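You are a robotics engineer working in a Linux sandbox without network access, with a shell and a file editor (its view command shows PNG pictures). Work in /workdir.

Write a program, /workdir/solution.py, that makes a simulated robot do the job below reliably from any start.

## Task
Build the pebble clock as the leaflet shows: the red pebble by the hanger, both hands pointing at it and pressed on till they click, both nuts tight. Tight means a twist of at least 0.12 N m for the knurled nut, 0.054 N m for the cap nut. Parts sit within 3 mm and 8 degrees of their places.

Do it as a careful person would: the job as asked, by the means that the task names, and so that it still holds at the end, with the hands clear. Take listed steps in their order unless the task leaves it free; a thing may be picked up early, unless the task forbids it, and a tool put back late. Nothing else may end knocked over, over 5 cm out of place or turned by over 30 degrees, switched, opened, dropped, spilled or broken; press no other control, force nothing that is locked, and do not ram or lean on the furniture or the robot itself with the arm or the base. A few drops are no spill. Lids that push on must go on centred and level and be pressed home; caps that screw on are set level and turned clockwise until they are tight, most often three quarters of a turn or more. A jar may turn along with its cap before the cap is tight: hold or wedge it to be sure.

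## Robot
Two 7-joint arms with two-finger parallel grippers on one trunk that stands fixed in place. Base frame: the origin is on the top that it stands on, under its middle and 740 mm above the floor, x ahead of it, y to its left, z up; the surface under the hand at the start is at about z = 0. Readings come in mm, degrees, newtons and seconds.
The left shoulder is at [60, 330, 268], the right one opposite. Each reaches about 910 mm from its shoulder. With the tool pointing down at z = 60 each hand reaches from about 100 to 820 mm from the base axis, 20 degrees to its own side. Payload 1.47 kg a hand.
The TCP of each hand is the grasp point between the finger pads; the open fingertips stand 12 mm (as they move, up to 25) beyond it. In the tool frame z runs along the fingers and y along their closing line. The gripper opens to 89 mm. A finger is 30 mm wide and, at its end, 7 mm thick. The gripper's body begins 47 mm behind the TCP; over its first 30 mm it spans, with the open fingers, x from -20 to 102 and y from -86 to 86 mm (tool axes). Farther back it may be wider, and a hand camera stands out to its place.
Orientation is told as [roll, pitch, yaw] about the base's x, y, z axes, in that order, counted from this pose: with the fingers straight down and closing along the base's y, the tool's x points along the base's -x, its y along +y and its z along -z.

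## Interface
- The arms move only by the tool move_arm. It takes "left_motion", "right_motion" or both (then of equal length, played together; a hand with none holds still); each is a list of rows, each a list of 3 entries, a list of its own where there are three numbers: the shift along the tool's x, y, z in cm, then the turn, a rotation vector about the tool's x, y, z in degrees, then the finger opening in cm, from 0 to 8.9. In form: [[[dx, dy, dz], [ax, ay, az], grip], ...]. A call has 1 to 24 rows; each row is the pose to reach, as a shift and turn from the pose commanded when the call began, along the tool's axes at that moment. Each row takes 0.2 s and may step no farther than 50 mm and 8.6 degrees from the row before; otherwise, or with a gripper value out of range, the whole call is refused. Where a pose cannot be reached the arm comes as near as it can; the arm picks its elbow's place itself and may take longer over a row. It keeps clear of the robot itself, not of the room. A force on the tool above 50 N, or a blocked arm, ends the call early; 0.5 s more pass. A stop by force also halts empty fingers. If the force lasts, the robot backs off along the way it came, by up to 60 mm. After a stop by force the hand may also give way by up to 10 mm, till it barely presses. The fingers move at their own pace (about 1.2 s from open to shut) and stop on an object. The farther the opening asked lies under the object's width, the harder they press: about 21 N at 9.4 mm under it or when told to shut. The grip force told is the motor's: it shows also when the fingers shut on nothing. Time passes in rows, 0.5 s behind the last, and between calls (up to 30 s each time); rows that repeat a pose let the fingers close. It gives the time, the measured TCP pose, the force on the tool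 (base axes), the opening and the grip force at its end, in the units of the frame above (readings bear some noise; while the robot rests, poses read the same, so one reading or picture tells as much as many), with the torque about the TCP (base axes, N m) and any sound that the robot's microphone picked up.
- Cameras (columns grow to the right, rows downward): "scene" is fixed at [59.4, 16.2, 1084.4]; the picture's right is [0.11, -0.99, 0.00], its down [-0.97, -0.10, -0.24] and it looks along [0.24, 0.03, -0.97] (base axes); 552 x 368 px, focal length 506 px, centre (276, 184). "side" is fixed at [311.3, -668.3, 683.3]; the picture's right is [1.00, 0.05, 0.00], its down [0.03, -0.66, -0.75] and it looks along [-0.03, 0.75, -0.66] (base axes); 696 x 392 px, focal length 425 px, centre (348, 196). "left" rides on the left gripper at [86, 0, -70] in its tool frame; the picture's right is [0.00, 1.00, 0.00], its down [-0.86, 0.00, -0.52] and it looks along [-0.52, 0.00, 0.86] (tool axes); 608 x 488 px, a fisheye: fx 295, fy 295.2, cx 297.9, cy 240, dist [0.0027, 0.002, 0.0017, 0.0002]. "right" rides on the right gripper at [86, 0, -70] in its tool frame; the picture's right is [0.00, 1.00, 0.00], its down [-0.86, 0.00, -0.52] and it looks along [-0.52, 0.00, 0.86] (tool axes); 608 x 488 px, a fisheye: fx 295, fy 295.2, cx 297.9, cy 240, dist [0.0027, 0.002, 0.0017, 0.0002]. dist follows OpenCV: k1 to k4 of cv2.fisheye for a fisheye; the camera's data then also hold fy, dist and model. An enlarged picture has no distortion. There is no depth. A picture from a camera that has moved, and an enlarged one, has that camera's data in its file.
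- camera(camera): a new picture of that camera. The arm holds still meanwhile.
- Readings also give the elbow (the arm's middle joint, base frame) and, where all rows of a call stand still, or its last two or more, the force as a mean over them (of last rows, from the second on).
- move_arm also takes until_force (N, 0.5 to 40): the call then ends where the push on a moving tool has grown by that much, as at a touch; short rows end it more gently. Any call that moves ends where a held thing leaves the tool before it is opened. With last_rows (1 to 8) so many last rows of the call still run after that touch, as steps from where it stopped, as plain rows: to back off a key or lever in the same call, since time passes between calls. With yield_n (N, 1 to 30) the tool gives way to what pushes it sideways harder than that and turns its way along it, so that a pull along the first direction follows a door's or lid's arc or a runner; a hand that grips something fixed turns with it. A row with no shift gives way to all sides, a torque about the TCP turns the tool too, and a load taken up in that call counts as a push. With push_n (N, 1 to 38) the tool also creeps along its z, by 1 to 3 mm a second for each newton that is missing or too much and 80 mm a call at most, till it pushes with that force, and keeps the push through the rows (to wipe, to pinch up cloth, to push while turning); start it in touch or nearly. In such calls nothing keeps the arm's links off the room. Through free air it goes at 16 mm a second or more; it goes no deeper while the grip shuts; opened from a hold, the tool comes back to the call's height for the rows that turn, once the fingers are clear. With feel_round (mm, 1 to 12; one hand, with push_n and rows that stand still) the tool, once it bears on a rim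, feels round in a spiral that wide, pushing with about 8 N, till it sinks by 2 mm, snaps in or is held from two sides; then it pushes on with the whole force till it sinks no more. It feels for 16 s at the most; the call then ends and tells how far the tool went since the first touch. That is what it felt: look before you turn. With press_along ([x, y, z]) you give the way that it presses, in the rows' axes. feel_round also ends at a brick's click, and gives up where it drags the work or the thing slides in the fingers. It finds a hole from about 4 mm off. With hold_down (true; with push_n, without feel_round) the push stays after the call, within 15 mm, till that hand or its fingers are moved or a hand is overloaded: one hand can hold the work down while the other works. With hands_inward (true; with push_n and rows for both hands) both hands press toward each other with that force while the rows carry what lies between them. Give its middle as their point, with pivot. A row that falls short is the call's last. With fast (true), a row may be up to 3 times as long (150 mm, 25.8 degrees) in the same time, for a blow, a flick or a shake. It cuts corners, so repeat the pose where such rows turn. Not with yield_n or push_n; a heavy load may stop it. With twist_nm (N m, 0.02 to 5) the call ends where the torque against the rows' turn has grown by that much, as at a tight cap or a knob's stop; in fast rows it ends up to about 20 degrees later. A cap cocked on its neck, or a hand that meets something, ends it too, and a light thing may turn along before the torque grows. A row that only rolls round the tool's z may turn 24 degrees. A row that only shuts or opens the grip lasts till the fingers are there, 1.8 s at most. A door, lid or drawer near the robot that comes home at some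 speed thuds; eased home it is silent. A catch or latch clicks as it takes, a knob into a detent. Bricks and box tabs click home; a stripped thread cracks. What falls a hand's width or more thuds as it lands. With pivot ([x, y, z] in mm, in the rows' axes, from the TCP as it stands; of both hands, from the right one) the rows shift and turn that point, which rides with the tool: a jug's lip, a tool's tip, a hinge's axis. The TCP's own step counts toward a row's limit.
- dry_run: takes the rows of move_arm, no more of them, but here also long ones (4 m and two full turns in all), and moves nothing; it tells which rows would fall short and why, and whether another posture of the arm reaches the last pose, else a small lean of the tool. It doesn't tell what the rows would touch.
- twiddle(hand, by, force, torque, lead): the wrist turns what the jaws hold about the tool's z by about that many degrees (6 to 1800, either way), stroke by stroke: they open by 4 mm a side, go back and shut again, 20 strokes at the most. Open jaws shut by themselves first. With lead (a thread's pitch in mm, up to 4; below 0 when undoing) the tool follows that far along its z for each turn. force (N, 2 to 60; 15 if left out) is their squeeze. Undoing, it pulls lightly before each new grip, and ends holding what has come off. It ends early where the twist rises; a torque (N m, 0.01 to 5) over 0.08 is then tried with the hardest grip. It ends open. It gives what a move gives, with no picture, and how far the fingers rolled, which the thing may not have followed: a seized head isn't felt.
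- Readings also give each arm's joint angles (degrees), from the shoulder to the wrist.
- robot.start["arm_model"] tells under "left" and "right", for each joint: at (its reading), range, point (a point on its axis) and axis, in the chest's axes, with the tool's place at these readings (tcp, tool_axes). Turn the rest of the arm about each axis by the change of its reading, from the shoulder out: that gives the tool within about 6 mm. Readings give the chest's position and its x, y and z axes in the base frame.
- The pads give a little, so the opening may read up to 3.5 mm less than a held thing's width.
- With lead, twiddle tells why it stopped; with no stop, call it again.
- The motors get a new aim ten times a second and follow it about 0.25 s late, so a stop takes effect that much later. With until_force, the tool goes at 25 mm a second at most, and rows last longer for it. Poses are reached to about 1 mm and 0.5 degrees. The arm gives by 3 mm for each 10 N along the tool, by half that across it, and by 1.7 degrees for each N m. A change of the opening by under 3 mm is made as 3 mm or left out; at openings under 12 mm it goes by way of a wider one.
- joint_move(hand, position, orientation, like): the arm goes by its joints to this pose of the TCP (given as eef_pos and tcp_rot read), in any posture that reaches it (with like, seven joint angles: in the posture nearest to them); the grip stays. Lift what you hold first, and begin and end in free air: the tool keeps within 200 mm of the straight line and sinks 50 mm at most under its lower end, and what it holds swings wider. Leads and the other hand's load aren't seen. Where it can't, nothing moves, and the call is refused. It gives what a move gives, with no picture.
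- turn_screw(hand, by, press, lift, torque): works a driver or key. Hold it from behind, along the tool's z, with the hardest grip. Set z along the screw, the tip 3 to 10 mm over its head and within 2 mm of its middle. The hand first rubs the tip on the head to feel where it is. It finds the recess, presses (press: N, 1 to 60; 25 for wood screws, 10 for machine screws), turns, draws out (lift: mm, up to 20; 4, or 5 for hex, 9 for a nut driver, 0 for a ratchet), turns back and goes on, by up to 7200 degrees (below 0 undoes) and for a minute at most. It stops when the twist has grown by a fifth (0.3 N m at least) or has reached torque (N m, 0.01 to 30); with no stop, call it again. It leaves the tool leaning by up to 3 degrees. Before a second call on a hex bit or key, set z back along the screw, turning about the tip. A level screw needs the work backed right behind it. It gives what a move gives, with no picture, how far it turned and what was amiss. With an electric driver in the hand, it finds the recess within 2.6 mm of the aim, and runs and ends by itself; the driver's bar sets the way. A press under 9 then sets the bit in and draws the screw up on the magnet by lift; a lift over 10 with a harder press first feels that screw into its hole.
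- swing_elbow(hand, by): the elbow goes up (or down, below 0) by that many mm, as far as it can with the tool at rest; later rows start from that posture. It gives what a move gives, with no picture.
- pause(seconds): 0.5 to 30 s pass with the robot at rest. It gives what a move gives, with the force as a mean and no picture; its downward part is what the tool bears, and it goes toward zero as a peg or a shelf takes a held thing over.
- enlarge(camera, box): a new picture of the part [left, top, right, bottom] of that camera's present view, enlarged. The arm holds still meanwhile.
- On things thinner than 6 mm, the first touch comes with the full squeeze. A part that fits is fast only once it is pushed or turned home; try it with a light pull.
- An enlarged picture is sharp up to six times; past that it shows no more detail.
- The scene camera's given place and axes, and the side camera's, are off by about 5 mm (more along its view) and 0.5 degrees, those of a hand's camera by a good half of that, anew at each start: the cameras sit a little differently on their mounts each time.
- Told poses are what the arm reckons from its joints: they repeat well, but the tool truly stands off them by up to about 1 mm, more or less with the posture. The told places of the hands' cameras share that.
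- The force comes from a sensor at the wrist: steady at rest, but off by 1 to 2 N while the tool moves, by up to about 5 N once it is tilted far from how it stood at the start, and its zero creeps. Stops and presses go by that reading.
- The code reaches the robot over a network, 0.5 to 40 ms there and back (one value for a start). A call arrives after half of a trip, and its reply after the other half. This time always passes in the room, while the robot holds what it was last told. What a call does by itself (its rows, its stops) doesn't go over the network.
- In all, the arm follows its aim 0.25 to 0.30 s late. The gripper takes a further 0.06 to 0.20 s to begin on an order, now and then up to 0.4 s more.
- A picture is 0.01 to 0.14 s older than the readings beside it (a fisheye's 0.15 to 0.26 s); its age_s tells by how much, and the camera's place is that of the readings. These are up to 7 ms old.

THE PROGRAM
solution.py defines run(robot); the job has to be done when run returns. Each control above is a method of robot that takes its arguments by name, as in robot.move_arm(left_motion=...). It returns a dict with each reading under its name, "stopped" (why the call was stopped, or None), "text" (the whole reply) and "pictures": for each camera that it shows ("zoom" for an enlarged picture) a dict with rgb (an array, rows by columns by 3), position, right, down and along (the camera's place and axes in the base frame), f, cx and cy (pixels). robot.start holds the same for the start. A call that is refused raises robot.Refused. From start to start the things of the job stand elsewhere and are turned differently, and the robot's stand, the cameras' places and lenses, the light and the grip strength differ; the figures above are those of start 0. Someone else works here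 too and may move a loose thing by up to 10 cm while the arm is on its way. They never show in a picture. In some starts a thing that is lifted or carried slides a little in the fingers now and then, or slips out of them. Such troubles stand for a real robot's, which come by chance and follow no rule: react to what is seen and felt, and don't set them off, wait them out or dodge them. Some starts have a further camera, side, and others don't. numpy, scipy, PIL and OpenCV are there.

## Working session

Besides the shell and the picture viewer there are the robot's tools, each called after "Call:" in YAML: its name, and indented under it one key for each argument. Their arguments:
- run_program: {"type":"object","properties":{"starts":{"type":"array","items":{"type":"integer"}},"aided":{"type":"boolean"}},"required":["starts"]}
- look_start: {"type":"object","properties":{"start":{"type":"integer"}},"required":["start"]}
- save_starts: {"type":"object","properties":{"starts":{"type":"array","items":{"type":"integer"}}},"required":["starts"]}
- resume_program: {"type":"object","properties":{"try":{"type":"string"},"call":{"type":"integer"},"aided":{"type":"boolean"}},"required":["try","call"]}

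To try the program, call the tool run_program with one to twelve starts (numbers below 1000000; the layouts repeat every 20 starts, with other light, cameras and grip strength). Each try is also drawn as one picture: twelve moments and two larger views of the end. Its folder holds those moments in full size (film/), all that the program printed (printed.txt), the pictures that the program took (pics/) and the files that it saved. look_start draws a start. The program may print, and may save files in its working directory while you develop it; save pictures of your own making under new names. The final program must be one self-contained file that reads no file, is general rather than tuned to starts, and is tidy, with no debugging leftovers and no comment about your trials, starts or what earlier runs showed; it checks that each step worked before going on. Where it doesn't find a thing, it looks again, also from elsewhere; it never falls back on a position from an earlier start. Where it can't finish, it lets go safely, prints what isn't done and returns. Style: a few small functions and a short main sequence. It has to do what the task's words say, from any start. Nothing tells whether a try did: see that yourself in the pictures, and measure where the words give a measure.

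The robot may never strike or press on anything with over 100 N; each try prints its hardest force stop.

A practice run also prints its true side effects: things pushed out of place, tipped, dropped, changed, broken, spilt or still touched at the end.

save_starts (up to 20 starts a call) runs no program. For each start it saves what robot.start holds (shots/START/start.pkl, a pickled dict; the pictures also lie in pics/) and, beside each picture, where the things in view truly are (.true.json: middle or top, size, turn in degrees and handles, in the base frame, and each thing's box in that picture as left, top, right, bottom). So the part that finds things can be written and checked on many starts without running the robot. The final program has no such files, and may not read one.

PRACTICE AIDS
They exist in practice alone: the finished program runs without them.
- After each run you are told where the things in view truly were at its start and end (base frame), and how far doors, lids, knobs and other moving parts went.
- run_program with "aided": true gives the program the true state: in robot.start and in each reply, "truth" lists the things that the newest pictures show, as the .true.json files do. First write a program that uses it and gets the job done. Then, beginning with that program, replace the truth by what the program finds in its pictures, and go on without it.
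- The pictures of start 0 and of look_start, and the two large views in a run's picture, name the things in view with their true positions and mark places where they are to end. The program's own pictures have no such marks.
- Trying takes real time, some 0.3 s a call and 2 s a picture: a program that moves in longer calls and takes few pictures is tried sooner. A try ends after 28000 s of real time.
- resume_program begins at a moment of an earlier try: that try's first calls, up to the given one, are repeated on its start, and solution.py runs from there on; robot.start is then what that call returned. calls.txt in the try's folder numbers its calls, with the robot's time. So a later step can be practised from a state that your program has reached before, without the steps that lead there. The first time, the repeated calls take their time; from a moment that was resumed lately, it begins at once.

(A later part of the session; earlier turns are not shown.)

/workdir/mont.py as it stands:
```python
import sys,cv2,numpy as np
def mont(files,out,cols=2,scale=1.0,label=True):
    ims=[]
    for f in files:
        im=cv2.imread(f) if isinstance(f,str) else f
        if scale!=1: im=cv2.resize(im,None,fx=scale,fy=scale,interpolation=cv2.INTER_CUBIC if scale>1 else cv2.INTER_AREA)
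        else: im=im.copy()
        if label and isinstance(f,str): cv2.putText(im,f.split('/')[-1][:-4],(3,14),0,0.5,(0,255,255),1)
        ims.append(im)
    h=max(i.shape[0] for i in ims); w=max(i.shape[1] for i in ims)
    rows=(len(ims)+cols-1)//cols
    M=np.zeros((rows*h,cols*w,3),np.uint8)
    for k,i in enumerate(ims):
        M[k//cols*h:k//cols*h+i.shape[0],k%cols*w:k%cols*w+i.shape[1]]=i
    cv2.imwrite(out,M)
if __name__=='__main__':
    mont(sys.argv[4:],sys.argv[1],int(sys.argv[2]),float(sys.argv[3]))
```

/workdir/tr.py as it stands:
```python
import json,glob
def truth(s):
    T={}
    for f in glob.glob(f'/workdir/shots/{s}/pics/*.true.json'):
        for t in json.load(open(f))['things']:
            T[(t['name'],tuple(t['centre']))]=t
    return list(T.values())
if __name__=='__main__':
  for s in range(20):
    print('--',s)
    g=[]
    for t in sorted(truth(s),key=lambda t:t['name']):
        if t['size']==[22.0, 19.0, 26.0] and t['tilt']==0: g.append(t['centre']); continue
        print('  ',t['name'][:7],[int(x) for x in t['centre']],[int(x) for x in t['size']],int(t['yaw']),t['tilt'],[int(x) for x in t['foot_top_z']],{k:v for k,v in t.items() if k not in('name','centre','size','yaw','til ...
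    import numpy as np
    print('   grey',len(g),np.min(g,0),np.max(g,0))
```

```bash
cd /workdir && cat src/a_base.py src/b_kit.py src/e_arm.py
```

```text
"""Builds the pebble clock. Lengths are in mm, angles in degrees, all in the base frame."""
import functools
import heapq
import itertools
from types import SimpleNamespace

import cv2
import numpy as np
from scipy.linalg import block_diag
from scipy.ndimage import gaussian_filter1d
from scipy.optimize import least_squares
from scipy.spatial.transform import Rotation

UP = np.array([0., 0., 1.])
DOWN = np.diag([-1., 1., -1.])
CAMERA = np.array([86.5, 0., -70.])     # the hand camera in the tool frame
TIP = 24.8                              # fingertips beyond the TCP at small openings
OPEN = 89.
FLOOR = 72.                             # the hands and their loads travel above this height


class Trouble(Exception):
    """A step did not go as planned; looking again and retrying may help."""


# ---------------------------------------------------------------- geometry

def unit(v):
    v = np.asarray(v, float)
    return v / np.maximum(np.linalg.norm(v, axis=-1, keepdims=True), 1e-9)


def dist(a, b):
    return np.linalg.norm(np.subtract(a, b), axis=-1)


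def rot(vector):
    return cv2.Rodrigues(np.radians(np.asarray(vector, float)))[0]


def rotvec(R):
    return Rotation.from_matrix(R).as_rotvec(degrees=True)


def spin(angle):
    return rot(UP * angle)


def tool(yaw, lean=0):
    """A tool orientation; a lean above 0 lifts the camera's side."""
    return spin(yaw) @ rot([0, lean, 0]) @ DOWN


def upright(R):
    """The nearest orientation with its z axis straight up."""
    return rot(unit(np.cross(R[:, 2], UP) + [1e-7, 0, 0]) * angle(R[:, 2], UP)) @ R


def heading(v):
    return np.degrees(np.arctan2(v[1], v[0]))


def angle(a, b):
    return np.degrees(np.arccos(np.clip((unit(a) * unit(b)).sum(-1), -1, 1)))


def wrap(a):
    return (a + 180) % 360 - 180


def grid(*axes):
    return np.array(list(itertools.product(*axes)), float)


def circle(radius, z, n=24):
    a = np.arange(n) * 2 * np.pi / n
    return np.c_[radius * np.cos(a), radius * np.sin(a), np.full(n, z)]


def cheapest(options, *stages, limit=np.inf):
    """Best-first search over (cost, option) pairs; each stage refines an option at added cost."""
    order, heap = itertools.count(), []

    def push(base, stage, pairs):
        for cost, option in pairs:
            if base + cost < limit:
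                heapq.heappush(heap, (base + cost, next(order), stage, option))

    push(0, 0, options)
    while heap:
        cost, _, stage, option = heapq.heappop(heap)
        if stage == len(stages):
            return cost, option
        push(cost, stage + 1, stages[stage](*option))
    return np.inf, None

# ---------------------------------------------------------------- the kit

FACE, FRAME, INNER, OUTER, RING = 34., 42., 99., 120., 68.   # the dial's heights and half widths
SHAFT, WALL = 66.5, 285.
FLAT = 22.5     # a hub sits firmly in the fingers at this angle to the blade, and every 45 degrees on

# The stones' radii in tenths of a mm, along a spiral of 160 directions from top to peg.
RED_STONE = """
    100 99 102 103 98 106 103 104 107 100 111 109 101 112 106 114 112 101 118 114 106 116 110
    123 117 100 124 115 118 114 105 130 119 105 123 118 128 117 101 130 116 117 118 110 137 124
    104 127 118 130 115 102 134 120 117 123 120 138 121 103 123 117 130 116 108 139 128 116 122
    124 134 116 104 124 123 129 120 119 141 125 112 118 124 130 115 111 131 132 128 120 129 134
    120 113 120 131 126 117 121 140 134 126 119 133 124 118 118 129 139 126 116 127 131 127 125
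    122 136 120 116 121 135 137 127 117 126 122 121 123 127 135 121 116 120 127 126 123 120 124
    118 116 117 118 118 113 113 113 111 110 108 107 105 104 103 101 100 98 97 96 95 94"""
BLACK_STONE = """
    90 93 91 93 95 91 97 96 95 99 94 102 101 95 104 101 102 104 97 108 107 102 109 104 110 108
    102 109 110 110 111 107 113 110 111 114 111 113 111 113 112 109 115 112 113 120 111 119 114
    112 116 109 121 119 107 120 116 113 119 112 126 119 110 118 109 119 128 111 123 120 116 117
    109 128 128 110 121 111 118 122 115 127 128 117 115 107 128 135 115 123 116 122 115 111 130
    141 121 116 108 127 126 119 124 126 127 112 108 130 143 124 119 114 124 117 114 123 136 129
    113 110 124 131 120 119 124 122 114 113 122 133 124 117 118 119 123 116 118 123 119 116 115
    117 117 114 113 114 112 110 108 107 105 104 103 101 100 98 97 96 95 94"""
GREY_STONE = """
    72 72 75 73 74 76 73 77 74 76 80 75 78 77 76 83 78 80 82 77 83 78 81 89 81 84 81 80 91 82 86
    90 83 86 79 85 99 87 85 86 86 92 83 88 97 89 85 83 90 104 88 87 90 93 88 85 92 103 90 86 88
    99 100 90 93 96 96 87 91 102 112 89 90 93 106 96 93 102 104 93 91 96 114 114 91 99 101 102
    96 99 115 116 93 98 102 112 109 98 114 112 99 103 105 123 125 96 111 112 106 110 105 126 127
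    100 114 109 117 123 105 124 120 105 115 109 128 132 108 122 112 115 120 113 126 126 113 118
    111 122 121 117 118 116 114 113 111 113 112 110 108 107 105 104 103 101 100 98 97 96 95 94"""


def cylinder(radius, low, high):
    return np.vstack([circle(radius, z) for z in (low, (low + high) / 2, high)])


def pebble(radii):
    k = np.arange(160) + .5
    z, a = 1 - k / 80, k * np.pi * (3 - 5 ** .5)
    spiral = np.c_[np.sqrt(1 - z * z)[:, None] * np.c_[np.cos(a), np.sin(a)], z]
    return [spiral * np.array(radii.split(), float)[:, None] / 10, cylinder(3, -14, -9), cylinder(3, -19, -14)]


def clock_hand(length, widest, half):
    xs = np.r_[np.linspace(6, widest, int(widest / 7))[:-1], np.linspace(widest, length, 3)]
    cuts = [grid([x], (-y, y), (-4.5, -2.8)) for x, y in zip(xs, np.interp(xs, (4, widest, length), (2.9, half, 0)))]
    return [cylinder(7.5, -4.5, 4.5)] + [np.vstack(ends) for ends in zip(cuts, cuts[1:])]


# Each part is a list of convex pieces. The first is gripped; z is up and x along the blade.
SHAPES = {
    'red pebble': pebble(RED_STONE),
    'black pebble': pebble(BLACK_STONE),
    'grey pebble': pebble(GREY_STONE),
    'hour hand': clock_hand(38.3, 23.5, 5.4),
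    'minute hand': clock_hand(54.3, 34, 4.1),
    'knurled nut': [cylinder(10.1, -4.3, 4.3)],
    'cap nut': [np.vstack([cylinder(6.9, -4.6, 5), circle(6.2, 6.8), circle(3, 7.8)])],
}
PEG = -1        # the piece by which a lying pebble can be taken
COLOURS = {'red pebble': 'red', 'black pebble': 'dark', 'grey pebble': 'dark', 'hour hand': 'dark',
           'minute hand': 'red', 'knurled nut': 'brass', 'cap nut': 'brass'}

# How parts of a kind go on. seat: height of the part's origin when it is home; entry: how far above
# that it first meets its hole or the shaft; home: how far above that it slides freely; reach: how
# far below the origin the fingers may go; slack: how far above its seat it may be let go.
PEBBLE = SimpleNamespace(seat=43., entry=10., home=6., reach=7.3, slack=5.)
FITS = {
    'knurled nut': SimpleNamespace(seat=38., entry=32.5, home=10., reach=2., slack=0, pitch=1.25, torque=.2),
    'red pebble': PEBBLE, 'black pebble': PEBBLE, 'grey pebble': PEBBLE,
    'hour hand': SimpleNamespace(seat=47.5, entry=23.5, home=3.5, reach=3.3, slack=0),
    'minute hand': SimpleNamespace(seat=57.3, entry=13.7, home=3.5, reach=3.3, slack=0),
    'cap nut': SimpleNamespace(seat=66.5, entry=4.7, home=6., reach=1.6, slack=0, pitch=.7, torque=.09),
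}
MARKS = ['red pebble'] + ['grey pebble' if hour % 3 else 'black pebble' for hour in range(1, 12)]
HOLES = circle(RING, 0, 12) * [1, -1, 1]

# The leaflet's steps, each a list of seats: a kind of part and its place in the dial's frame.
STEPS = [[('knurled nut', 0., 0.)], [(kind, x, y) for kind, (x, y, _) in zip(MARKS, HOLES)],
         [('hour hand', 0., 0.)], [('minute hand', 0., 0.)], [('cap nut', 0., 0.)]]


class Part:
    def __init__(self, kind, p, R):
        self.kind, self.p, self.R = kind, np.array(p, float), R

    def pieces(self):
        return [piece @ self.R.T + self.p for piece in SHAPES[self.kind]]

    def visible(self):
        """Its pieces that have its colour, in its own frame."""
        return SHAPES[self.kind][:1 if 'pebble' in self.kind else None]

    def points(self):
        return np.vstack(self.pieces())

    def tilt(self):
        return angle(self.R[:, 2], UP)

    def moved(self, p, R):
        """This part as seen from outside a frame at (p, R) in which it is now given."""
        return Part(self.kind, p + R @ self.p, R @ self.R)

    def within(self, p, R):
        return self.moved(-R.T @ p, R.T)


def gripper_boxes(gap):
    """Boxes (x, y and z limits in the tool frame) around the two fingers and the rest of the hand."""
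    g = gap / 2
    tip = TIP - max(0, gap - 40) ** 2 / 190
    fingers = [box for s in (-1, 1) for box in (
        ((-15.5, 15.5), (s * g, s * (g + 7)), (tip - 40, tip)),
        ((-9, 9), (s * g, s * (g + 13.5)), (tip - 45, tip - 9)))]
    body = [((-14, 14), (-g - 30, g + 30), (-50, tip - 45)), ((-20, 20), (-g - 50, g + 50), (-75, -38)),
            ((-40, 40), (-52, 52), (-130, -53)), ((38, 103), (-22, 22), (-105, -60)),
            ((-62, -30), (-28, 28), (-125, -78)), ((-50, 50), (-50, 50), (-290, -130))]
    return fingers + body


def surface(box, step):
    points = grid(*(np.linspace(a, b, int(abs(b - a) / step) + 2) for a, b in box))
    return points[(points[..., None] == np.array(box)).any((1, 2))]


@functools.cache
def gripper_points(shut, opened):
    """Points on the fingers as they move between two openings, and on the rest of the hand."""
    boxes = gripper_boxes(opened)
    fingers = np.vstack([surface(box, 5) for box in boxes[:4] + gripper_boxes(shut)[0:4:2]])
    return fingers, np.vstack([surface(box, 16) for box in boxes[4:]])


# ---------------------------------------------------------------- the arms

class Space:
    """Tells how closely the hand and its camera's rays pass the things in a height map."""

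    def __init__(self, heights):
        self.grown = functools.cache(lambda margin: cv2.dilate(heights, disc(2 * margin + 1)))

    def room(self, points, *margins):
        """How high the points stand over the things, these being widened by each margin."""
        uv = cells(points)
        return [(points[..., 2] - lookup(self.grown(margin), uv)).min(-1) for margin in margins]

    def crowding(self, places, R, hand):
        """A cost for each place of the TCP: nothing with room all round, infinite in touch."""
        fingers, body = (np.float32(places)[..., None, :] + np.float32(points @ R.T) for points in hand)
        touch, close, near = self.room(fingers, 1, 3, 6)
        body_touch, body_near = self.room(body, 6, 12)
        cost = 14 * (close < 1) + 4 * (near < 1) + 3 * (touch < 1.6) + 10 * (body_near < 10)
        return np.where((touch < 1) | (body_touch < 4), np.inf, cost)

    def obstruction(self, target, way):
        """A cost for what stands before and behind a part that is seen from this direction."""
        steps = np.arange(-16, 200, 4.)
        rays = target + circle(11, 5, 8)[:, None] + steps[:, None] * way
        blocked = rays[..., 2] < lookup(self.grown(1), cells(rays))
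        behind = blocked & (steps < 0) & (rays[..., 2] > target[2] - 3)
        return 70 * (blocked & (steps > 8)).any(1).mean() + 15 * behind.any(1).mean()


class Arm:
    def __init__(self, robot, readings, name):
        self.robot, self.readings, self.name = robot, readings, name
        self.mount, self.bias, self.white = np.zeros(6), np.zeros(3), np.full(3, 200.)
        self.opening, self.parked, self.clicks, self.plan = min(self.gap(), OPEN), False, 0, None
        self.side, self.lens = (1 if name == 'left' else -1), robot.start['pictures'][name]
        model, chest = robot.start['arm_model'][name], np.array(robot.start['chest position'])
        self.zero, self.limits = np.array(model['at']), np.array(model['range'])
        self.points, self.axes = model['point'] + chest, unit(model['axis'])
        self.tcp, self.tool_axes = model['tcp'] + chest, np.array(model['tool_axes']).T
        self.shoulder = self.points[0] * [1, 1, 0]

    def call(self, control, **arguments):
        reply = getattr(self.robot, control)(**arguments)
        self.readings.update(reply)
        self.clicks += 'snap' in reply['text']
        if 'left the tool' in (reply['stopped'] or ''):
            raise Trouble('the part slipped out of the fingers')
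        return reply

    def read(self, key):
        return np.array(self.readings[f'{self.name}_{key}'], float)

    def pose(self):
        return self.read('eef_pos') + self.bias, Rotation.from_euler('xyz', self.read('tcp_rot'), degrees=True).as_matrix() @ DOWN

    def gap(self):
        return float(self.read('finger_gap'))

    def holds(self):
        return self.read('grip_force') > 5 and self.gap() > self.opening + 1.5

    def solids(self):
        p, R = self.pose()
        return [grid(*box) @ R.T + p for box in gripper_boxes(self.gap())]

    def forward(self, joints):
        """The tool's pose, and the joints' points and axes."""
        R, shift, points, axes = np.eye(3), np.zeros(3), [], []
        for point, axis, turn in zip(self.points, self.axes, joints - self.zero):
            points.append(R @ point + shift)
            axes.append(R @ axis)
            R = R @ rot(axis * turn)
            shift = points[-1] - R @ point
        return R @ self.tcp + shift, R @ self.tool_axes, np.array(points), np.array(axes)

    def facing(self, p):
        """The easy posture turned towards a point."""
        return np.array([heading(p - self.shoulder) * self.axes[0, 2], 0, 0, 110, 0, 70, 0])

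    def neutral(self, p):
        """The tool's yaw over a point with the last joint in the middle of its range."""
        return heading(self.forward(self.facing(p))[1][:, 1]) - 90

    def solve(self, p, R, joints=None):
        """Joint angles that reach the pose, near the given ones or else with the elbow up; or None."""
        if joints is None:
            joints = self.facing(p)
            _, S, _, axes = self.forward(joints)
            joints[6] = wrap(heading(R[:, 1]) - heading(S[:, 1])) * np.sign(axes[6, 2])
        weights = np.array([1, 1, .05, 1, 1, 1, 1])
        for _ in range(25):
            tcp, S, points, axes = self.forward(joints)
            error = np.r_[p - tcp, cv2.Rodrigues(R @ S.T)[0][:, 0] * 200]
            if np.linalg.norm(error) < .5:
                return joints
            J = np.r_[np.cross(axes, tcp - points).T, axes.T * 200]
            step = np.degrees(weights * (J.T @ np.linalg.solve(J * weights @ J.T + 30 * np.eye(6), error)))
            joints = np.clip(joints + step / max(1, abs(step).max() / 25), *(self.limits + [4, -4]).T)
        return None

    def strain(self, p, R, haste=0):
        """A cost for a pose: for joints near their ends, a long reach, or passing near the camera pole."""
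        out = (p - self.shoulder) * [1, 1, 0]
        reach = np.linalg.norm(out)
        passing = self.shoulder + out * np.clip(-self.shoulder @ out / reach ** 2, 0, 1)
        joints = self.solve(p, R) if np.linalg.norm(passing) > 100 else None
        if joints is None:
            return np.inf
        over = np.r_[abs(joints[[2, 4, 6]]) - [25, 90, 140], joints[3] - 164, 45 - joints[3], 7 - joints[5] / 2]
        far = haste * abs(joints - self.read('joint angles')).max()
        return np.maximum(np.r_[over, (reach - 520) / 15, (170 - np.hypot(*p[:2])) / 4, far], 0).sum()

    def rows(self, rows, **options):
        motion = [[(shift / 10).tolist(), turn.tolist(), self.opening / 10] for shift, turn in rows]
        return self.call('move_arm', **{self.name + '_motion': motion}, **options)

    def stay(self, count, **options):
        return self.rows([(np.zeros(3), np.zeros(3))] * count, **options)

    def grip(self, opening):
        self.opening = float(opening)
        self.stay(1)

    def push(self, force, **options):
        """Presses straight down with this force."""
        return self.stay(5, push_n=force, press_along=(-UP @ self.pose()[1]).tolist(), **options)

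    def move(self, *poses, rest=0, step=45, **options):
        """Goes through the poses along straight lines; tells why it stopped early, if it did."""
        steps, self.parked = [], False
        for (p0, R0), (p1, R1) in zip((self.pose(), *poses), poses):
            turn = rotvec(R0.T @ R1)
            count = int(np.ceil(max(dist(p0, p1) / step, np.linalg.norm(turn) / 7.8) - .01))
            steps += [(p0 + (p1 - p0) * k / count, R0 @ rot(turn * k / count)) for k in range(1, count + 1)]
        steps = (steps or [poses[-1]]) + [poses[-1]] * rest
        for first in range(0, len(steps), 22):
            p0, R0 = self.pose()
            rows = [((p - p0) @ R0, rotvec(R0.T @ R)) for p, R in steps[first:first + 22]]
            stopped = self.rows(rows, **options)['stopped']
            if stopped or dist(self.pose()[0], steps[first + len(rows) - 1][0]) > 25:
                return stopped or 'out of reach'
        return None

    def reach(self, *poses):
        if self.move(*poses, rest=2):
            raise Trouble(f'the {self.name} arm did not get where it should')

    def touch(self, p, R, force=2.5):
        """Goes slowly towards a pose, and tells whether it met something on the way."""
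        return bool(self.move((p, R), rest=1, step=1.2, until_force=force))

    def align(self, p, R):
        """Goes to a nearby pose as exactly as the arm can."""
        for _ in range(4):
            self.reach((p, R))
            now, S = self.pose()
            if dist(now[:2], p[:2]) < .3 and np.linalg.norm(rotvec(S.T @ R)) < .4:
                break

    def route(self, p, R, space, hand):
        """The shortest free way to a pose: up and inwards, a swing of the joints, then outwards and down."""
        (p0, R0), now, then = self.pose(), self.read('joint angles'), self.solve(p, R)

        def ways():
            for share, height in grid((0, .25, .5, 1), (0, 120, 145, 175, 215, 260, 320, 400, 480)):
                over = np.maximum([p0, p], [-np.inf, -np.inf, height])
                inner = over + share * ([310, 260 * self.side, 0] - over) * [1, 1, 0]
                yield (dist([p0, p], over) + dist(over, inner)).sum(), (over, inner)

        def checked(over, inner):
            postures = [self.solve(q[0], R0, now) for q in (over, inner)] + [self.solve(q[1], R, then) for q in (over, inner)]
            if any(joints is None or joints[3] < 25 for joints in postures):
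                return
            first, last = postures[1::2]
            poses = [self.forward(joints)[:2] for joints in np.linspace(first, last, int(abs(last - first).max() / 3) + 4)]
            poses += [(q, S) for a, b, S in zip(over, inner, (R0, R)) for q in np.linspace(a, b, int(dist(a, b) / 15))]
            points = np.vstack([hand @ S.T + q for q, S in poses])
            near, wide = space.room(points, 6, 18)
            if near > 3 and points[:, 2].min() > FLOOR - 12:
                yield 300 * (wide < 10), (over, inner, last)

        return None if then is None else cheapest(ways(), checked)[1]

    def travel(self, p, R, space, load=()):
        """Goes to a pose through free air, round or over whatever stands between."""
        hand = np.vstack([*gripper_points(*[round(max(self.opening, self.gap()))] * 2), *load])
        route, (p0, R0), self.parked = self.route(p, R, space, hand), self.pose(), False
        if route is None:
            raise Trouble(f'the {self.name} arm has no free way')
        over, inner, joints = route
        if dist(p0, inner[0]) > 1 or (not self.holds() and abs(self.gap() - self.opening) > 3):
            self.reach((over[0], R0), (inner[0], R0))
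        turn = Rotation.from_matrix(R @ DOWN).as_euler('xyz', degrees=True)
        if self.call('joint_move', hand=self.name, position=(inner[1] - self.bias).tolist(), orientation=turn.tolist(),
                     like=joints.tolist())['stopped']:
            raise Trouble(f'the {self.name} arm met something')
        if dist(p, inner[1]) > 1:
            self.reach((over[1], R), (p, R))

    def above(self, p, R, load=()):
        """The place over a pose from which the fingers go down to it, flat side first."""
        way = unit(UP - R[2, 1] * R[:, 1])
        lowest = p[2] + (np.vstack([*gripper_points(30, 30), *load]) @ R[2]).min()
        return p + way * max(FLOOR + 2 - lowest, 25) / way[2]

    def look(self, point, radius):
        """An enlarged view of the ball of this radius round a point."""
        p, R = self.pose()
        x, y, z = ((point - p) @ R - CAMERA) @ rot([0, -31, 0]) @ spin(90)
        middle = np.array([self.lens['cx'], self.lens['cy']]) + self.lens['f'] * np.arctan2(np.hypot(x, y), z) * unit([x, y])
        half = min(self.lens['f'] * radius / np.linalg.norm([x, y, z]), 240)
        middle = np.clip(middle, half, np.array(self.lens['rgb'].shape[1::-1]) - half)
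        box = [int(edge) for edge in (*(middle - half), *(middle + half))]
        return View(self.call('enlarge', camera=self.name, box=box)['pictures']['zoom'], self)
```

```bash
cd /workdir && cat src/f_plan.py; cat dev.py off.py
```

```text
# ---------------------------------------------------------------- planning a move

LEANS = (-35, -28, -20, -10, 0, 10, 20, 30, 38, 46, 54)
GRIPS = grid((0, -3.5, 3.5, -7, 7, -9, 9, -10.7, 10.7, -12.5, 12.5),     # across the pads
             (0, 1.2, 2, 3.2, 4.3, 5.4, 6.3, 7.2))                       # and into them
YAWS = np.arange(0, 360, 15.)


def closing_lines(part, round_piece):
    """Nearly level directions in which the fingers can close on the part."""
    axis = part.R[:, 2]
    lines = np.array([spin(yaw)[:, 0] for yaw in heading(np.cross(UP, axis) + [0, 1e-6, 0]) + YAWS])
    if 'hand' in part.kind:
        lines = np.array([part.R @ spin(FLAT + yaw)[:, 0] for yaw in YAWS])
    elif round_piece:
        lines -= np.outer(lines @ axis, axis)
    return [unit(y) for y in lines if np.linalg.norm(y) > .8 and abs(unit(y)[2]) < .5]


def grasps(part, space, piece=0):
    """For each way of holding the tool: its places round a piece of the part, and their costs."""
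    axis, body = part.R[:, 2], part.pieces()[piece]
    middle = body.mean(0) if piece == PEG else part.p
    for y in closing_lines(part, piece == PEG or part.kind.endswith('nut')):
        down = unit(y * y[2] - UP)
        level = np.c_[np.cross(y, down), y, down]
        coaxial = np.clip(np.degrees(np.arctan2(-axis @ level[:, 0], -axis @ down)), LEANS[0], LEANS[-1])
        for lean in {*LEANS, round(coaxial)}:
            R = level @ rot([0, lean, 0])
            local = (body - middle) @ R
            low, high = local[:, 1].min(), local[:, 1].max()
            contacts = np.array([local[abs(local[:, 1] - side) < .4].mean(0) for side in (low, high)])
            hold = np.min([np.minimum(15 - abs(GRIPS[:, 0] + x), GRIPS[:, 1] - z) for x, _, z in contacts], 0)
            places = middle - np.c_[GRIPS[:, 0], np.full(len(GRIPS), -(low + high) / 2), TIP - GRIPS[:, 1]] @ R.T
            grasp = SimpleNamespace(R=R, lean=lean, piece=piece, width=high - low, opening=round(high - low + 9))
            grasp.hand = gripper_points(round(grasp.width), grasp.opening)
            costs = (space.crowding(places, R, grasp.hand) + np.where(hold > -.5, 45 * np.exp(-hold / 2.2), np.inf)
                     + dist(*contacts[:, ::2]) + abs(lean) / 8 + 40 * abs(y[2]) + abs(GRIPS[:, 0]) / 5)
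            if piece == PEG:
                fingers = (places - part.p)[:, None] + grasp.hand[0] @ R.T
                costs[((fingers @ axis > -10.6) & (dist(fingers, 0) < 16)).any(1)] = np.inf
            if np.isfinite(costs).any():
                yield grasp, places, costs


def seat_goals(table, seats, part, grasp):
    """How a part that is held this way can go onto one of the seats."""
    R, fit = upright(part.R), FITS[part.kind]
    askew = angle(grasp.R[:, 2], -part.R[:, 2])
    if part.kind.endswith('nut'):
        costs = np.where((askew < 3) & (GRIPS[:, 0] == 0), 0, np.inf)
    elif 'hand' in part.kind:
        costs = askew * .6 + 60 * (round(heading(grasp.R[:, 1] @ part.R) - FLAT) % 45 > 0)
    else:
        costs = askew * .2
    yaws = [table.dial.yaw - heading(R[:, 0])] if 'hand' in part.kind else YAWS
    places = np.array([table.dial.seat(*seat) for seat in seats])
    if askew < 60:
        yield costs, SimpleNamespace(R=R, places=places, yaws=yaws, reach=fit.reach, slack=fit.slack, seats=seats)


def rest_goals(spots, part, grasp):
    """How it can be laid on a free spot, so that it is easier to take from there."""
    for lean in {*LEANS, grasp.lean}:
        R = rot(grasp.R[:, 1] * (lean - grasp.lean)) @ part.R
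        height = -(np.vstack(SHAPES[part.kind]) @ R[2]).min()
        tilt = angle(R[:, 2], UP)
        cost = min(5 * tilt, max(115 - tilt, 0) / 2) if 'pebble' in part.kind else tilt / 2 + max(tilt - 40, 0)
        yield cost + abs(lean) / 8, SimpleNamespace(R=R, places=spots + UP * (height + .3), yaws=YAWS,
                                                    reach=height - 1.6, slack=6, seats=None)


def offer_goals(dial, side, part, grasp):
    """How the hand of one side, lying level, can hold a pebble out by its peg for the other hand."""
    for sign, height in ((1, 150), (-1, 195)):
        R = tool(90 * side * sign, 89 * sign) @ grasp.R.T @ part.R
        places = np.array([[x, dial.p[1] - 40 * side, height] for x in (290, 340)])
        if R[2, 2] > .6:
            yield angle(R[:, 2], UP) / 3, SimpleNamespace(R=R, places=places, yaws=range(-45, 46, 15),
                                                          reach=np.inf, slack=0, seats=None)


def free_spots(heights, near):
    """A few places on the bare table with room all round."""
    room = cv2.distanceTransform(np.uint8(heights == 0), cv2.DIST_L2, 5)
    spots, chosen = grid(range(130, 560, 15), range(-525, 530, 15), [0]), []
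    reach = dist(abs(spots), [60, 330, 0])
    costs = np.maximum(85 - lookup(room, cells(spots)), 0) * 8 + np.maximum(340 - reach, 0) * 2 + dist(spots, near) / 2
    for spot in spots[np.argsort(costs)[:250]]:
        if len(chosen) < 5 and all(dist(spot, other) > 70 for other in chosen):
            chosen.append(spot)
    return np.array(chosen)


def plan_move(arms, part, choices, goals, space, noise):
    """The best arm, grasp and tool pose for bringing the part to one of its goals."""
    def options():
        for grasp, places, costs in choices:
            for extra, goal in goals(part, grasp):
                turn = goal.R @ part.R.T
                below = -(grasp.hand[0] @ (turn @ grasp.R)[2]).min() - (places - part.p) @ turn[2]
                short = np.maximum(below - goal.reach, 0)
                total = np.where(short < goal.slack + .05, costs + extra + 3 * short, np.inf)
                k = total.argmin()
                yield total[k] + noise(), (grasp, places[k], goal, short[k])

    def with_arm(grasp, p, goal, short):
        for arm in arms:
            cost = arm.strain(p, grasp.R) + arm.strain(arm.above(p, grasp.R), grasp.R) / 2 + 4 * arm.parked
            yield cost + noise(), (arm, grasp, p, goal, short)

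    def with_place(arm, grasp, p, goal, short):
        for yaw in goal.yaws:
            turn = spin(yaw) @ goal.R @ part.R.T
            R, places = turn @ grasp.R, goal.places + UP * short + turn @ (p - part.p)
            for k, cost in enumerate(space.crowding(places + UP, R, grasp.hand)):
                yield cost + abs(wrap(yaw)) / 40, (SimpleNamespace(
                    arm=arm, part=part, grasp=grasp, pick=p, place=places[k], R=R, short=short,
                    seat=goal.seats and goal.seats[k]),)

    def reachable(plan):
        yield plan.arm.strain(plan.place, plan.R), plan

    return cheapest(options(), with_arm, with_place, reachable, limit=250)


def plan_part(arms, table, part, seats, noise, others=()):
    """Straight onto a seat where that is safe; else into the other hand, or to a free spot, lying better."""
    heights, around = table.heights(but=part), Space(table.heights(but=part, more=[*part.pieces()[1:], *others]))
    space, choices = Space(heights), list(grasps(part, around))
    plans = [plan_move(arms, part, choices, functools.partial(seat_goals, table, seats), space, noise)]
    if plans[0][0] > 55 and 'pebble' in part.kind and part.tilt() > 70:
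        pegs = list(grasps(part, space, PEG))
        plans += [plan_move([arm], part, pegs, functools.partial(offer_goals, table.dial, arm.side), space, noise)
                  for arm in arms]
    if min(cost for cost, _ in plans) > 70:
        goals = functools.partial(rest_goals, free_spots(raise_to(heights.copy(), part.pieces()), part.p))
        cost, plan = plan_move(arms, part, choices, goals, space, noise)
        plans.append((cost + 40 + 30 * (len(plans) > 1), plan))
    return min(plans, key=lambda plan: plan[0])[1]


def plan_rest(table, plan, noise):
    """A tool pose for laying down a part that is in the fingers already."""
    heights, grasp = table.heights(), [(plan.grasp, plan.pick[None], np.zeros(1))]
    goals = functools.partial(rest_goals, free_spots(heights, plan.arm.pose()[0]))
    rest = plan_move([plan.arm], plan.part, grasp, goals, Space(heights), noise)[1]
    return (rest.place, rest.R) if rest else (plan.pick, plan.grasp.R)


def way_out(dial, part):
    """The shortest shift that frees a part which lies partly under the dial."""
    over = morph(fill(SIZE, [cells(s) for s in (dial.body(), *dial.solids())]), cv2.MORPH_DILATE, 7)
    for shift in np.vstack([circle(radius, 0) for radius in range(0, 40, 3)]):
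        if part.p[2] < FACE and not lookup(over, cells(part.points() + shift)).any():
            return shift
    return np.zeros(3)


def viewpoint(arm, space, target, views, noise):
    """A tool pose from which the camera sees the target freely and from a new side."""
    (p0, R0), hand = arm.pose(), gripper_points(OPEN, OPEN)

    def ways():
        for azimuth, elevation in grid(range(0, 360, 30), (45, 60, 78)):
            way = spin(azimuth) @ rot([0, -elevation, 0])[:, 0]
            alike = sum(max(55 - angle(way, view.p - target), 0) for view in views)
            yield space.obstruction(target, way) + 2 * alike + elevation / 10 + noise(), (azimuth, way)

    def poses(azimuth, way):
        for turn, lean, distance in grid((-40, 0, 40), (-20, 0), (200, 260)):
            R = tool(azimuth + 180 + turn, lean)
            p = target + way * distance - R @ CAMERA
            if angle(hand[0] - CAMERA, -way @ R).min() > 13:
                yield (distance - 200 - lean) / 5 + dist(p, p0) / 50, (p, R)

    def checked(p, R):
        yield space.crowding(p - 8 * UP, R, hand) + arm.strain(p, R, haste=.08), (p, R)

    return cheapest(ways(), poses, checked)[1]


# ======================= development harness
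import re, zlib, base64, time, traceback, contextlib, pickle
_T0=time.time(); _S=dict(truth={},n=0,clock=0)
def _f(x,k=1): return np.round(np.asarray(x,float),k).tolist()
def _log(*a): print('%4d %5d'%(time.time()-_T0,_S['clock']),*a,flush=True)
def _part(q): return None if q is None else '%s %s t%.0f h%.0f'%(q.kind[:6],_f(q.p),q.tilt(),heading(q.R[:,0] if q.tilt()<5 or 'hand' in q.kind else q.R[:,2]))
def _true(q):
    T=_S.get('now') or []
    if q is None or not T: return ''
    c=q.p+q.R@({'hour hand':[15.4,0,0],'minute hand':[23.4,0,0]}.get(q.kind,[0,0,0]) if 'pebble' not in q.kind else [0,0,(SHAPES[q.kind][0][:,2].max()-19)/2])
    t=min(T,key=lambda t:dist(t['centre'],c))
    return '| true d%s t%s y%s'%(_f(c-t['centre']),t['tilt'],t['yaw']) if dist(t['centre'],c)<25 else '| true none'
def _wrap(owner,name,after=None,before=None):
    old=owner[name] if isinstance(owner,dict) else getattr(owner,name)
    def new(*a,**k):
        t=time.time()
        if before: before(*a,**k)
        r=old(*a,**k); _S['dt']=time.time()-t
        if after: after(r,*a,**k)
        return r
    if isinstance(owner,dict): owner[name]=new
    else: setattr(owner,name,new)
def _held(r,arm):
    p,R=arm.pose(); k=_S.get('kind','')
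    T=[t for t in r.get('truth') or [] if k and 'pebble' not in k and k.split()[0] in t['name']]
    return '[z%s t%s y%s]'%(T[0]['centre'][2],T[0]['tilt'],T[0]['yaw']) if T else ''
def _call(r,arm,control,**k):
    _S['n']+=1; _S['clock']=r.get('clock',_S['clock'])
    if r.get('truth'): _S['now']=r['truth']
    if control=='enlarge': return
    if control=='swing_elbow': return
    if control=='joint_move' and abs(arm.read('joint angles')-k['like']).max()<12 and not r['stopped'] and not VERBOSE and 'leant' not in r['text']: return
    if abs(arm.read('joint angles')[2])>80 or control=='joint_move': _log('   q #%d'%_S['n'],control,arm.name[0],_f(arm.read('joint angles'),0),_f(arm.pose()[0],0))
    o={a:(round(b,2) if isinstance(b,float) else b) for a,b in k.items() if 'motion' not in a and a not in('press_along','hand','position','orientation','force','torque','lead')}
    ex=[re.sub(r'stopped in row (\d+) \(\w+ hand\):',r'STOP\1',l.replace('the force on the tool changed by as much as was asked','touch').split('; the comm')[0].replace('tool went since the first touch',''))[:70] for l in r['text'].split('\n') if not l.startswith(('left_','right_','chest','clock','left joints','right joints'))]
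    rows=k.get(arm.name+'_motion',[])
    if o or ex or VERBOSE or (rows and rows[-1][2]!=_S.get('g') and len(rows)==1):
        _log('   #%d'%_S['n'],arm.name[0],len(rows),o,_f(arm.pose()[0]),_f(arm.read('tcp_rot'),0),'F',_f(arm.read('ft_force')),'g%.1f/%.0f'%(arm.gap(),arm.read('grip_force')),_held(r,arm),*ex)
    if rows: _S['g']=rows[-1][2]
def _look(v,arm,point,radius): _S.setdefault('views',[]).append(v); _S['views']=_S['views'][-8:]; v.n=_S['n']; v.pose,v.gap=arm.pose(),arm.gap()
def _outline(r,view,colour,near,reach): view.mask,view.hid,view.planes=view.colour(colour),view.hidden,r
def _save(tag,views,parts):
    ims=[]
    for v in views:
        im=v.rgb[:,:,::-1].astype(np.uint8).copy()
        if hasattr(v,'hid'):
            im[v.hid]=im[v.hid]*.75+(40,0,0); cv2.drawContours(im,contours(v.mask&~v.hid),-1,(0,255,0),1)
        for q,c in zip(parts,((0,0,255),(255,255,0))):
            if q is not None:
                cv2.drawContours(im,contours(v.cover(q.pieces())),-1,c,1)
        ims.append(cv2.resize(im,(608,608)))
    if ims: cv2.imwrite('%04d_%s.jpg'%(_S['n'],tag.replace(' ','_')),np.hstack(ims),[1,85])
def _dump(tag,views,**more):
    D=[dict(rgb=cv2.imencode('.png',v.rgb.round().astype(np.uint8))[1],f=v.f,c=v.centre,p=v.p,A=v.A,pose=v.pose,gap=v.gap,white=v.arm.white,hid=getattr(v,'hid',None)) for v in views]
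    pickle.dump((D,more),open('%04d_%s.pk'%(_S['n'],tag.replace(' ','_')),'wb'))
def _tab(t): return dict(dial=(*t.dial.p[:2],t.dial.yaw,t.dial.p[2]),blocks=t.blocks,posts=t.posts,parts=[(q.kind,q.p,q.R) for q in t.parts()])
def _pre_locate(s,colour,near): _S['views']=[]; _S['scores']=[]; _S['kinds']=s.table.lacking(colour)
def _locate(r,s,colour,near):
    _log('locate',colour,_f(near,0),len(_S['views']),_S['views'] and _S['views'][0].arm.name[0],_S['scores'][-3:],'->',_part(r),_true(r),'%.0fs'%_S['dt']); _save('loc',_S['views'],[r])
    if DUMP or r is None or len(_S['views'])>3 or (r.tilt()>1): _dump('loc',_S['views'],colour=colour,near=near,truth=_S.get('now'),table=_tab(s.table),kinds=_S['kinds'])
def _inspect(r,s,arm,part,axes,give):
    v=_S['views'][-1]; q,sc=_S.pop('follow',(None,0))
    _log(' inspect #%d'%_S['n'],_part(part),'n',len(v.planes),'sc %.2f'%sc,'fill %.2f'%_S.pop('fill',-1),'OK' if r else 'NO',q and ('d',_f((q.p-part.p)@axes),_f(rotvec(q.R@part.R.T)@axes,0)),_true(q or part)); _save('ins',[v],[q,part])
    if r is None or DUMP: _dump('ins',[v],part=(part.kind,part.p,part.R),axes=axes,give=give,truth=_S.get('now'),table=_tab(s.table))
def _hold(h,piece):
    b=h.pieces()[piece]; return min(min(15-abs(c[0]),TIP-c[2]) for c in [b[abs(b[:,1]-s)<.4].mean(0) for s in (b[:,1].min(),b[:,1].max())])
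def _plan(p,arms,table,part,seats,noise,others=()):
    if p is None: return _log('PLAN none',_part(part),_S.pop('costs',0))
    h=part.within(p.pick,p.grasp.R); _S['kind']=part.kind
    _log('PLAN',_part(part),p.arm.name[0],'yaw %.0f lean %.0f roll %.0f'%(heading(p.grasp.R[:,1])-90,p.grasp.lean,np.degrees(np.arcsin(p.grasp.R[2,1]))),'off %.1f depth %.1f w %.1f'%(h.p[0],TIP-h.p[2],p.grasp.width),'hold %.1f'%_hold(h,p.grasp.piece),'->',p.seat and _f(p.seat[1:],0),_f(p.place,0),'yaw %.0f tip %.0f'%(heading(p.R[:,1])-90,angle(p.R[:,2],-UP)),'t%.0f short %.1f'%(h.moved(p.place,p.R).tilt(),p.short),'cost',_S.pop('costs',0),'%.1fs'%_S['dt'])
def _dial(r,s,arm=None):
    d=s.table.dial; T=[t for t in _S.get('now') or [] if 'dial' in t['name']]
    _log(' dial',_f(d.p),'%.1f'%d.yaw,T and ('true',_f(np.array(T[0]['centre'])-14.5*spin(T[0]['yaw']+90)[:,0])[:2],T[0]['yaw']+90))
_G=globals()
_wrap(Arm,'route',lambda r,arm,p,R,*a:(r is None or dist(r[0],r[1]).max()>1) and _log('   route',arm.name[0],_f(arm.pose()[0],0),_f(p,0),r and _f(r[1],0)))
_wrap(Arm,'call',_call); _wrap(Arm,'look',_look); _wrap(_G,'outline',_outline); _wrap(Scout,'locate',_locate,_pre_locate); _wrap(Scout,'inspect',_inspect)
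_wrap(_G,'recognise',lambda r,kind,*a:_S['scores'].append((kind[:3],round(float(r[1]),2),round(float(r[2]),2))))
_wrap(_G,'follow',lambda r,*a:_S.update(follow=r)); _wrap(_G,'filled',lambda r,*a:_S.update(fill=r)); _wrap(_G,'plan_part',_plan)
_wrap(_G,'plan_move',lambda r,*a:_S.setdefault('costs',[]).append(round(float(r[0]),1)))
_wrap(Scout,'sight_dial',_dial,lambda s,arm:None); _wrap(Scout,'calibrate',lambda r,s,arm:(_log('cal',arm.name,_f(arm.mount,2),_f(arm.bias[2],2)),_dial(r,s)))
_wrap(Table,'strays',lambda r,t,views:(_log('strays',len(r),'loose',len(t.loose),'fitted',len(t.fitted)),_save('survey',views,[]),DUMP and _dump('survey',views,table=_tab(t),walls=cv2.imencode('.png',(t.wall_heights/2).astype(np.uint8))[1])))
_wrap(Table,'fit',lambda r,t,part,seat:_log('FITTED',_part(part),len(t.fitted)))
_wrap(_G,'refine_dial',lambda r,d,views,*a,**k:r is None and (_save('nodial',views,[]),_dump('nodial',views,dial=(*d.p[:2],d.yaw,d.p[2]))))
def _state(b):
    t=b.table; P=lambda q:(q.kind,q.p,q.R)
    d=dict(arms=[(a.mount,a.bias,a.white,a.opening,a.parked) for a in b.arms],dial=(*t.dial.p[:2],t.dial.yaw,t.dial.p[2]),blocks=t.blocks,posts=t.posts,
           walls=cv2.imencode('.png',np.ceil(t.wall_heights/2).astype(np.uint8))[1].tobytes(),loose=[P(q) for q in t.loose],fitted={k:P(q) for k,q in t.fitted.items()})
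    open('%04d.state'%_S['n'],'wb').write(base64.b64encode(zlib.compress(pickle.dumps(d)))); _log('state',_S['n'])
_wrap(Builder,'advance',None,_state)
def _restore(b,shift):
    d=pickle.loads(zlib.decompress(base64.b64decode(STATE))); t=b.table; Scout.survey=_survey; b.calibrated=True
    for a,x in zip(b.arms,d['arms']): a.mount,a.bias,a.white,a.opening,a.parked=x
    t.dial,t.blocks,t.posts=Dial(*d['dial']),d['blocks'],d['posts']; t.wall_heights=cv2.imdecode(np.frombuffer(d['walls'],np.uint8),0).astype(np.float32)*2
    t.loose=[Part(*q) for q in d['loose']]; t.fitted={k:Part(*q) for k,q in d['fitted'].items()}
_survey=Scout.survey
if STATE: Scout.survey=_restore; _S['n']=N0
false=False; MODEL={"left": {"at": [55.75, -46.75, -31.26, 127.56, -22.36, 94.25, -148.51], "range": [[-175.0, 175.0], [-116.0, 118.0], [-175.0, 175.0], [-3.0, 181.0], [-175.0, 175.0], [-95.0, 178.0], [-175.0, 175.0]], "point": [[60.0, 330.0, 0.0], [60.0, 330.0, 0.0], [-60.1, 506.4, 200.8], [-20.3, 496.3, 233.5], [281.9, 346.4, 331.0], [281.9, 346.4, 331.0], [347.0, 306.8, 234.1]], "axis": [[0.0, 0.0, -1.0], [0.8266, 0.5628, 0.0], [0.4099, -0.602, -0.6852], [0.5065, 0.775, -0.378], [-0.8512, 0.5193, -0.0758], [0.5207, 0.8537, 0.0015], [-0.0023, -0.0004, 1.0]], "slides": [false, false, false, false, false, false, false], "tcp": [347.4, 306.9, 84.3], "tool_axes": [[-1.0, -0.0019, -0.0023], [-0.0019, 1.0, 0.0004], [0.0023, 0.0004, -1.0]]}, "right": {"at": [9.88, 23.09, 29.1, 82.55, -11.18, 77.3, -140.46], "range": [[-175.0, 175.0], [-116.0, 118.0], [-175.0, 175.0], [-3.0, 181.0], [-175.0, 175.0], [-95.0, 178.0], [-175.0, 175.0]], "point": [[60.0, -330.0, 0.0], [60.0, -330.0, 0.0], [173.2, -310.3, 269.6], [210.4, -277.9, 251.6], [490.7, -66.4, 250.2], [490.7, -66.4, 250.2], [549.2, -18.0, 153.2]], "axis":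 [[0.0, 0.0, 1.0], [-0.1716, 0.9852, 0.0], [0.3863, 0.0673, 0.9199], [-0.5907, 0.784, 0.1907], [0.7525, 0.6206, -0.2204], [-0.6359, 0.7717, 0.0017], [-0.0015, 0.0009, -1.0]], "slides": [false, false, false, false, false, false, false], "tcp": [549.0, -17.8, 3.4], "tool_axes": [[-1.0, 0.0008, 0.0015], [0.0008, 1.0, 0.0009], [-0.0015, 0.0009, -1.0]]}}
_wrap(Builder,'gauge',lambda r,*a:_log(' gauge',_f(r)))
_run=run
def run(robot):
    if 'left' not in robot.start['pictures']:
        for c in ('left','right'): robot.start['pictures'][c]=robot.camera(camera=c)['pictures'][c]
        _S['n']+=2
        robot.start.setdefault('arm_model',MODEL)
    if ONLY:
        keep=[[s for s in step if ONLY(s)] for step in STEPS]
        Table.open_seats=lambda t:next(filter(None,([s for s in st if s not in t.fitted] for st in keep)),[])
    if SKIP_GREY:
        g=Scout.gather; Scout.gather=lambda s,strays:g(s,[x for x in strays if x[1][1]<190])
    with open('log.txt','w') as f, contextlib.redirect_stdout(f):
        try: _run(robot)
        except Exception: traceback.print_exc(file=f)
        _log('end')
    L=open('log.txt').read().split('\n')
    print('\n'.join([l[:150] for l in L if l.startswith(('Looking','Not done','The clock','Traceback'))]+L[-2:]))
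import glob,pickle,time,sys
exec(''.join(open(f).read() for f in sorted(glob.glob('/workdir/src/[a-g]_*.py'))))
from tr import truth
from mont import mont
class FA:
    def __init__(s): s.mount=np.zeros(6); s.bias=np.zeros(3); s.white=np.full(3,200.)
    def pose(s): return s._p
    def gap(s): return s._g
def old(f,arm,gap=88.8):
    d=pickle.load(open(f,'rb')); arm._p=d['pose']; arm._g=gap; A=d['A']
    return View(dict(rgb=d['rgb'],f=d['f'],cx=d['c'][0],cy=d['c'][1],position=d['p'],right=A[:,0],down=A[:,1],along=A[:,2]),arm)
def white(views,dial):
    for a in set(v.arm for v in views): whiten(a,dial,views)
def fake(s):
    r=SimpleNamespace(start=pickle.load(open(f'shots/{s}/start.pkl','rb')),Refused=KeyError); return Builder(r)
def undump(f):
    D,more=pickle.load(open(f,'rb')); V=[]
    for d in D:
        v=View.__new__(View); a=FA(); a.white=d['white']; v.arm=a; v.rgb=(d['rgb'] if d['rgb'].ndim==3 else cv2.imdecode(d['rgb'],1)).astype(np.float32); v.shape=v.rgb.shape[:2]; v.f=d['f']; v.centre=d['c']; v.p=d['p']; v.A=d['A']; v.pose=d['pose']; v.gap=d['gap']; v.hid=d['hid']; v.told=(v.p,v.A); v.hidden=v.cover([grid(*box)@v.pose[1].T+v.pose[0] for box in gripper_boxes(v.gap)[:4]]); V.append(v)
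    return V,more
def draw(v,parts=(),mask=None):
    im=v.rgb[:,:,::-1].astype(np.uint8).copy()
    if mask is not None: cv2.drawContours(im,contours(mask),-1,(0,255,0),1)
    for q in parts:
        cv2.drawContours(im,contours(v.cover(q.pieces())),-1,(0,0,255),1)
    return im

def untab(d):
    t=Table(); t.dial=Dial(*d['dial']); t.blocks=d['blocks']; t.posts=d['posts']; t.loose=[Part(*x) for x in d['parts']]; return t
def load(run,n=None):
    import zlib,base64
    F=sorted(glob.glob(f'/workdir/runs/{run}*/*.state')); f=F[0] if n is None else F[n] if n<=0 else [x for x in F if x.endswith('%04d.state'%n)][0]
    d=pickle.loads(zlib.decompress(base64.b64decode(open(f,'rb').read()))); b=fake(int(f.split('_start')[1].split('/')[0])%20); t=b.table
    t.dial,t.blocks,t.posts=Dial(*d['dial']),d['blocks'],d['posts']; t.wall_heights=cv2.imdecode(np.frombuffer(d['walls'],np.uint8),0).astype(np.float32)*2
    t.loose=[Part(*q) for q in d['loose']]; t.fitted={k:Part(*q) for k,q in d['fitted'].items()}; return b
_pm=plan_move; COST=[]
def plan_move(*a):
    r=_pm(*a); COST.append(round(float(r[0]),1)); return r
def show(p):
    c=COST[:]; COST.clear()
    if p is None: return print('  none',c)
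    h=p.part.within(p.pick,p.grasp.R); b=h.pieces()[p.grasp.piece]; hold=min(min(15-abs(c[0]),TIP-c[2]) for c in [b[abs(b[:,1]-s)<.4].mean(0) for s in (b[:,1].min(),b[:,1].max())])
    q=p.arm.solve(p.place,p.R)
    print('  ',p.part.kind[:6],p.part.p.round(),'t%.0f'%p.part.tilt(),p.arm.name[0],'yaw %.0f lean %.0f off %.1f dep %.1f hold %.1f'%(heading(p.grasp.R[:,1])-90,p.grasp.lean,h.p[0],TIP-h.p[2],hold),'PEG' if p.grasp.piece else 'seat' if p.seat else 'rest',p.place.round(),'t%.0f'%h.moved(p.place,p.R).tilt(),c,q.round() if p.grasp.piece else '')
def plan(b,part):
    seats=[s for st in STEPS for s in st if s[0]==part.kind and s not in b.table.fitted]; t=time.time()
    p=plan_part(b.arms,b.table,part,seats,b.noise); show(p)
    if p and p.grasp.piece:
        held=part.within(p.pick,p.grasp.R); sol=[grid(*box)@p.R.T+p.place for box in gripper_boxes(6)]; b.table.take(part)
        show(plan_part([b.partner(p.arm)],b.table,held.moved(p.place,p.R),seats,b.noise,sol)); b.table.loose.append(part)
    return p
```

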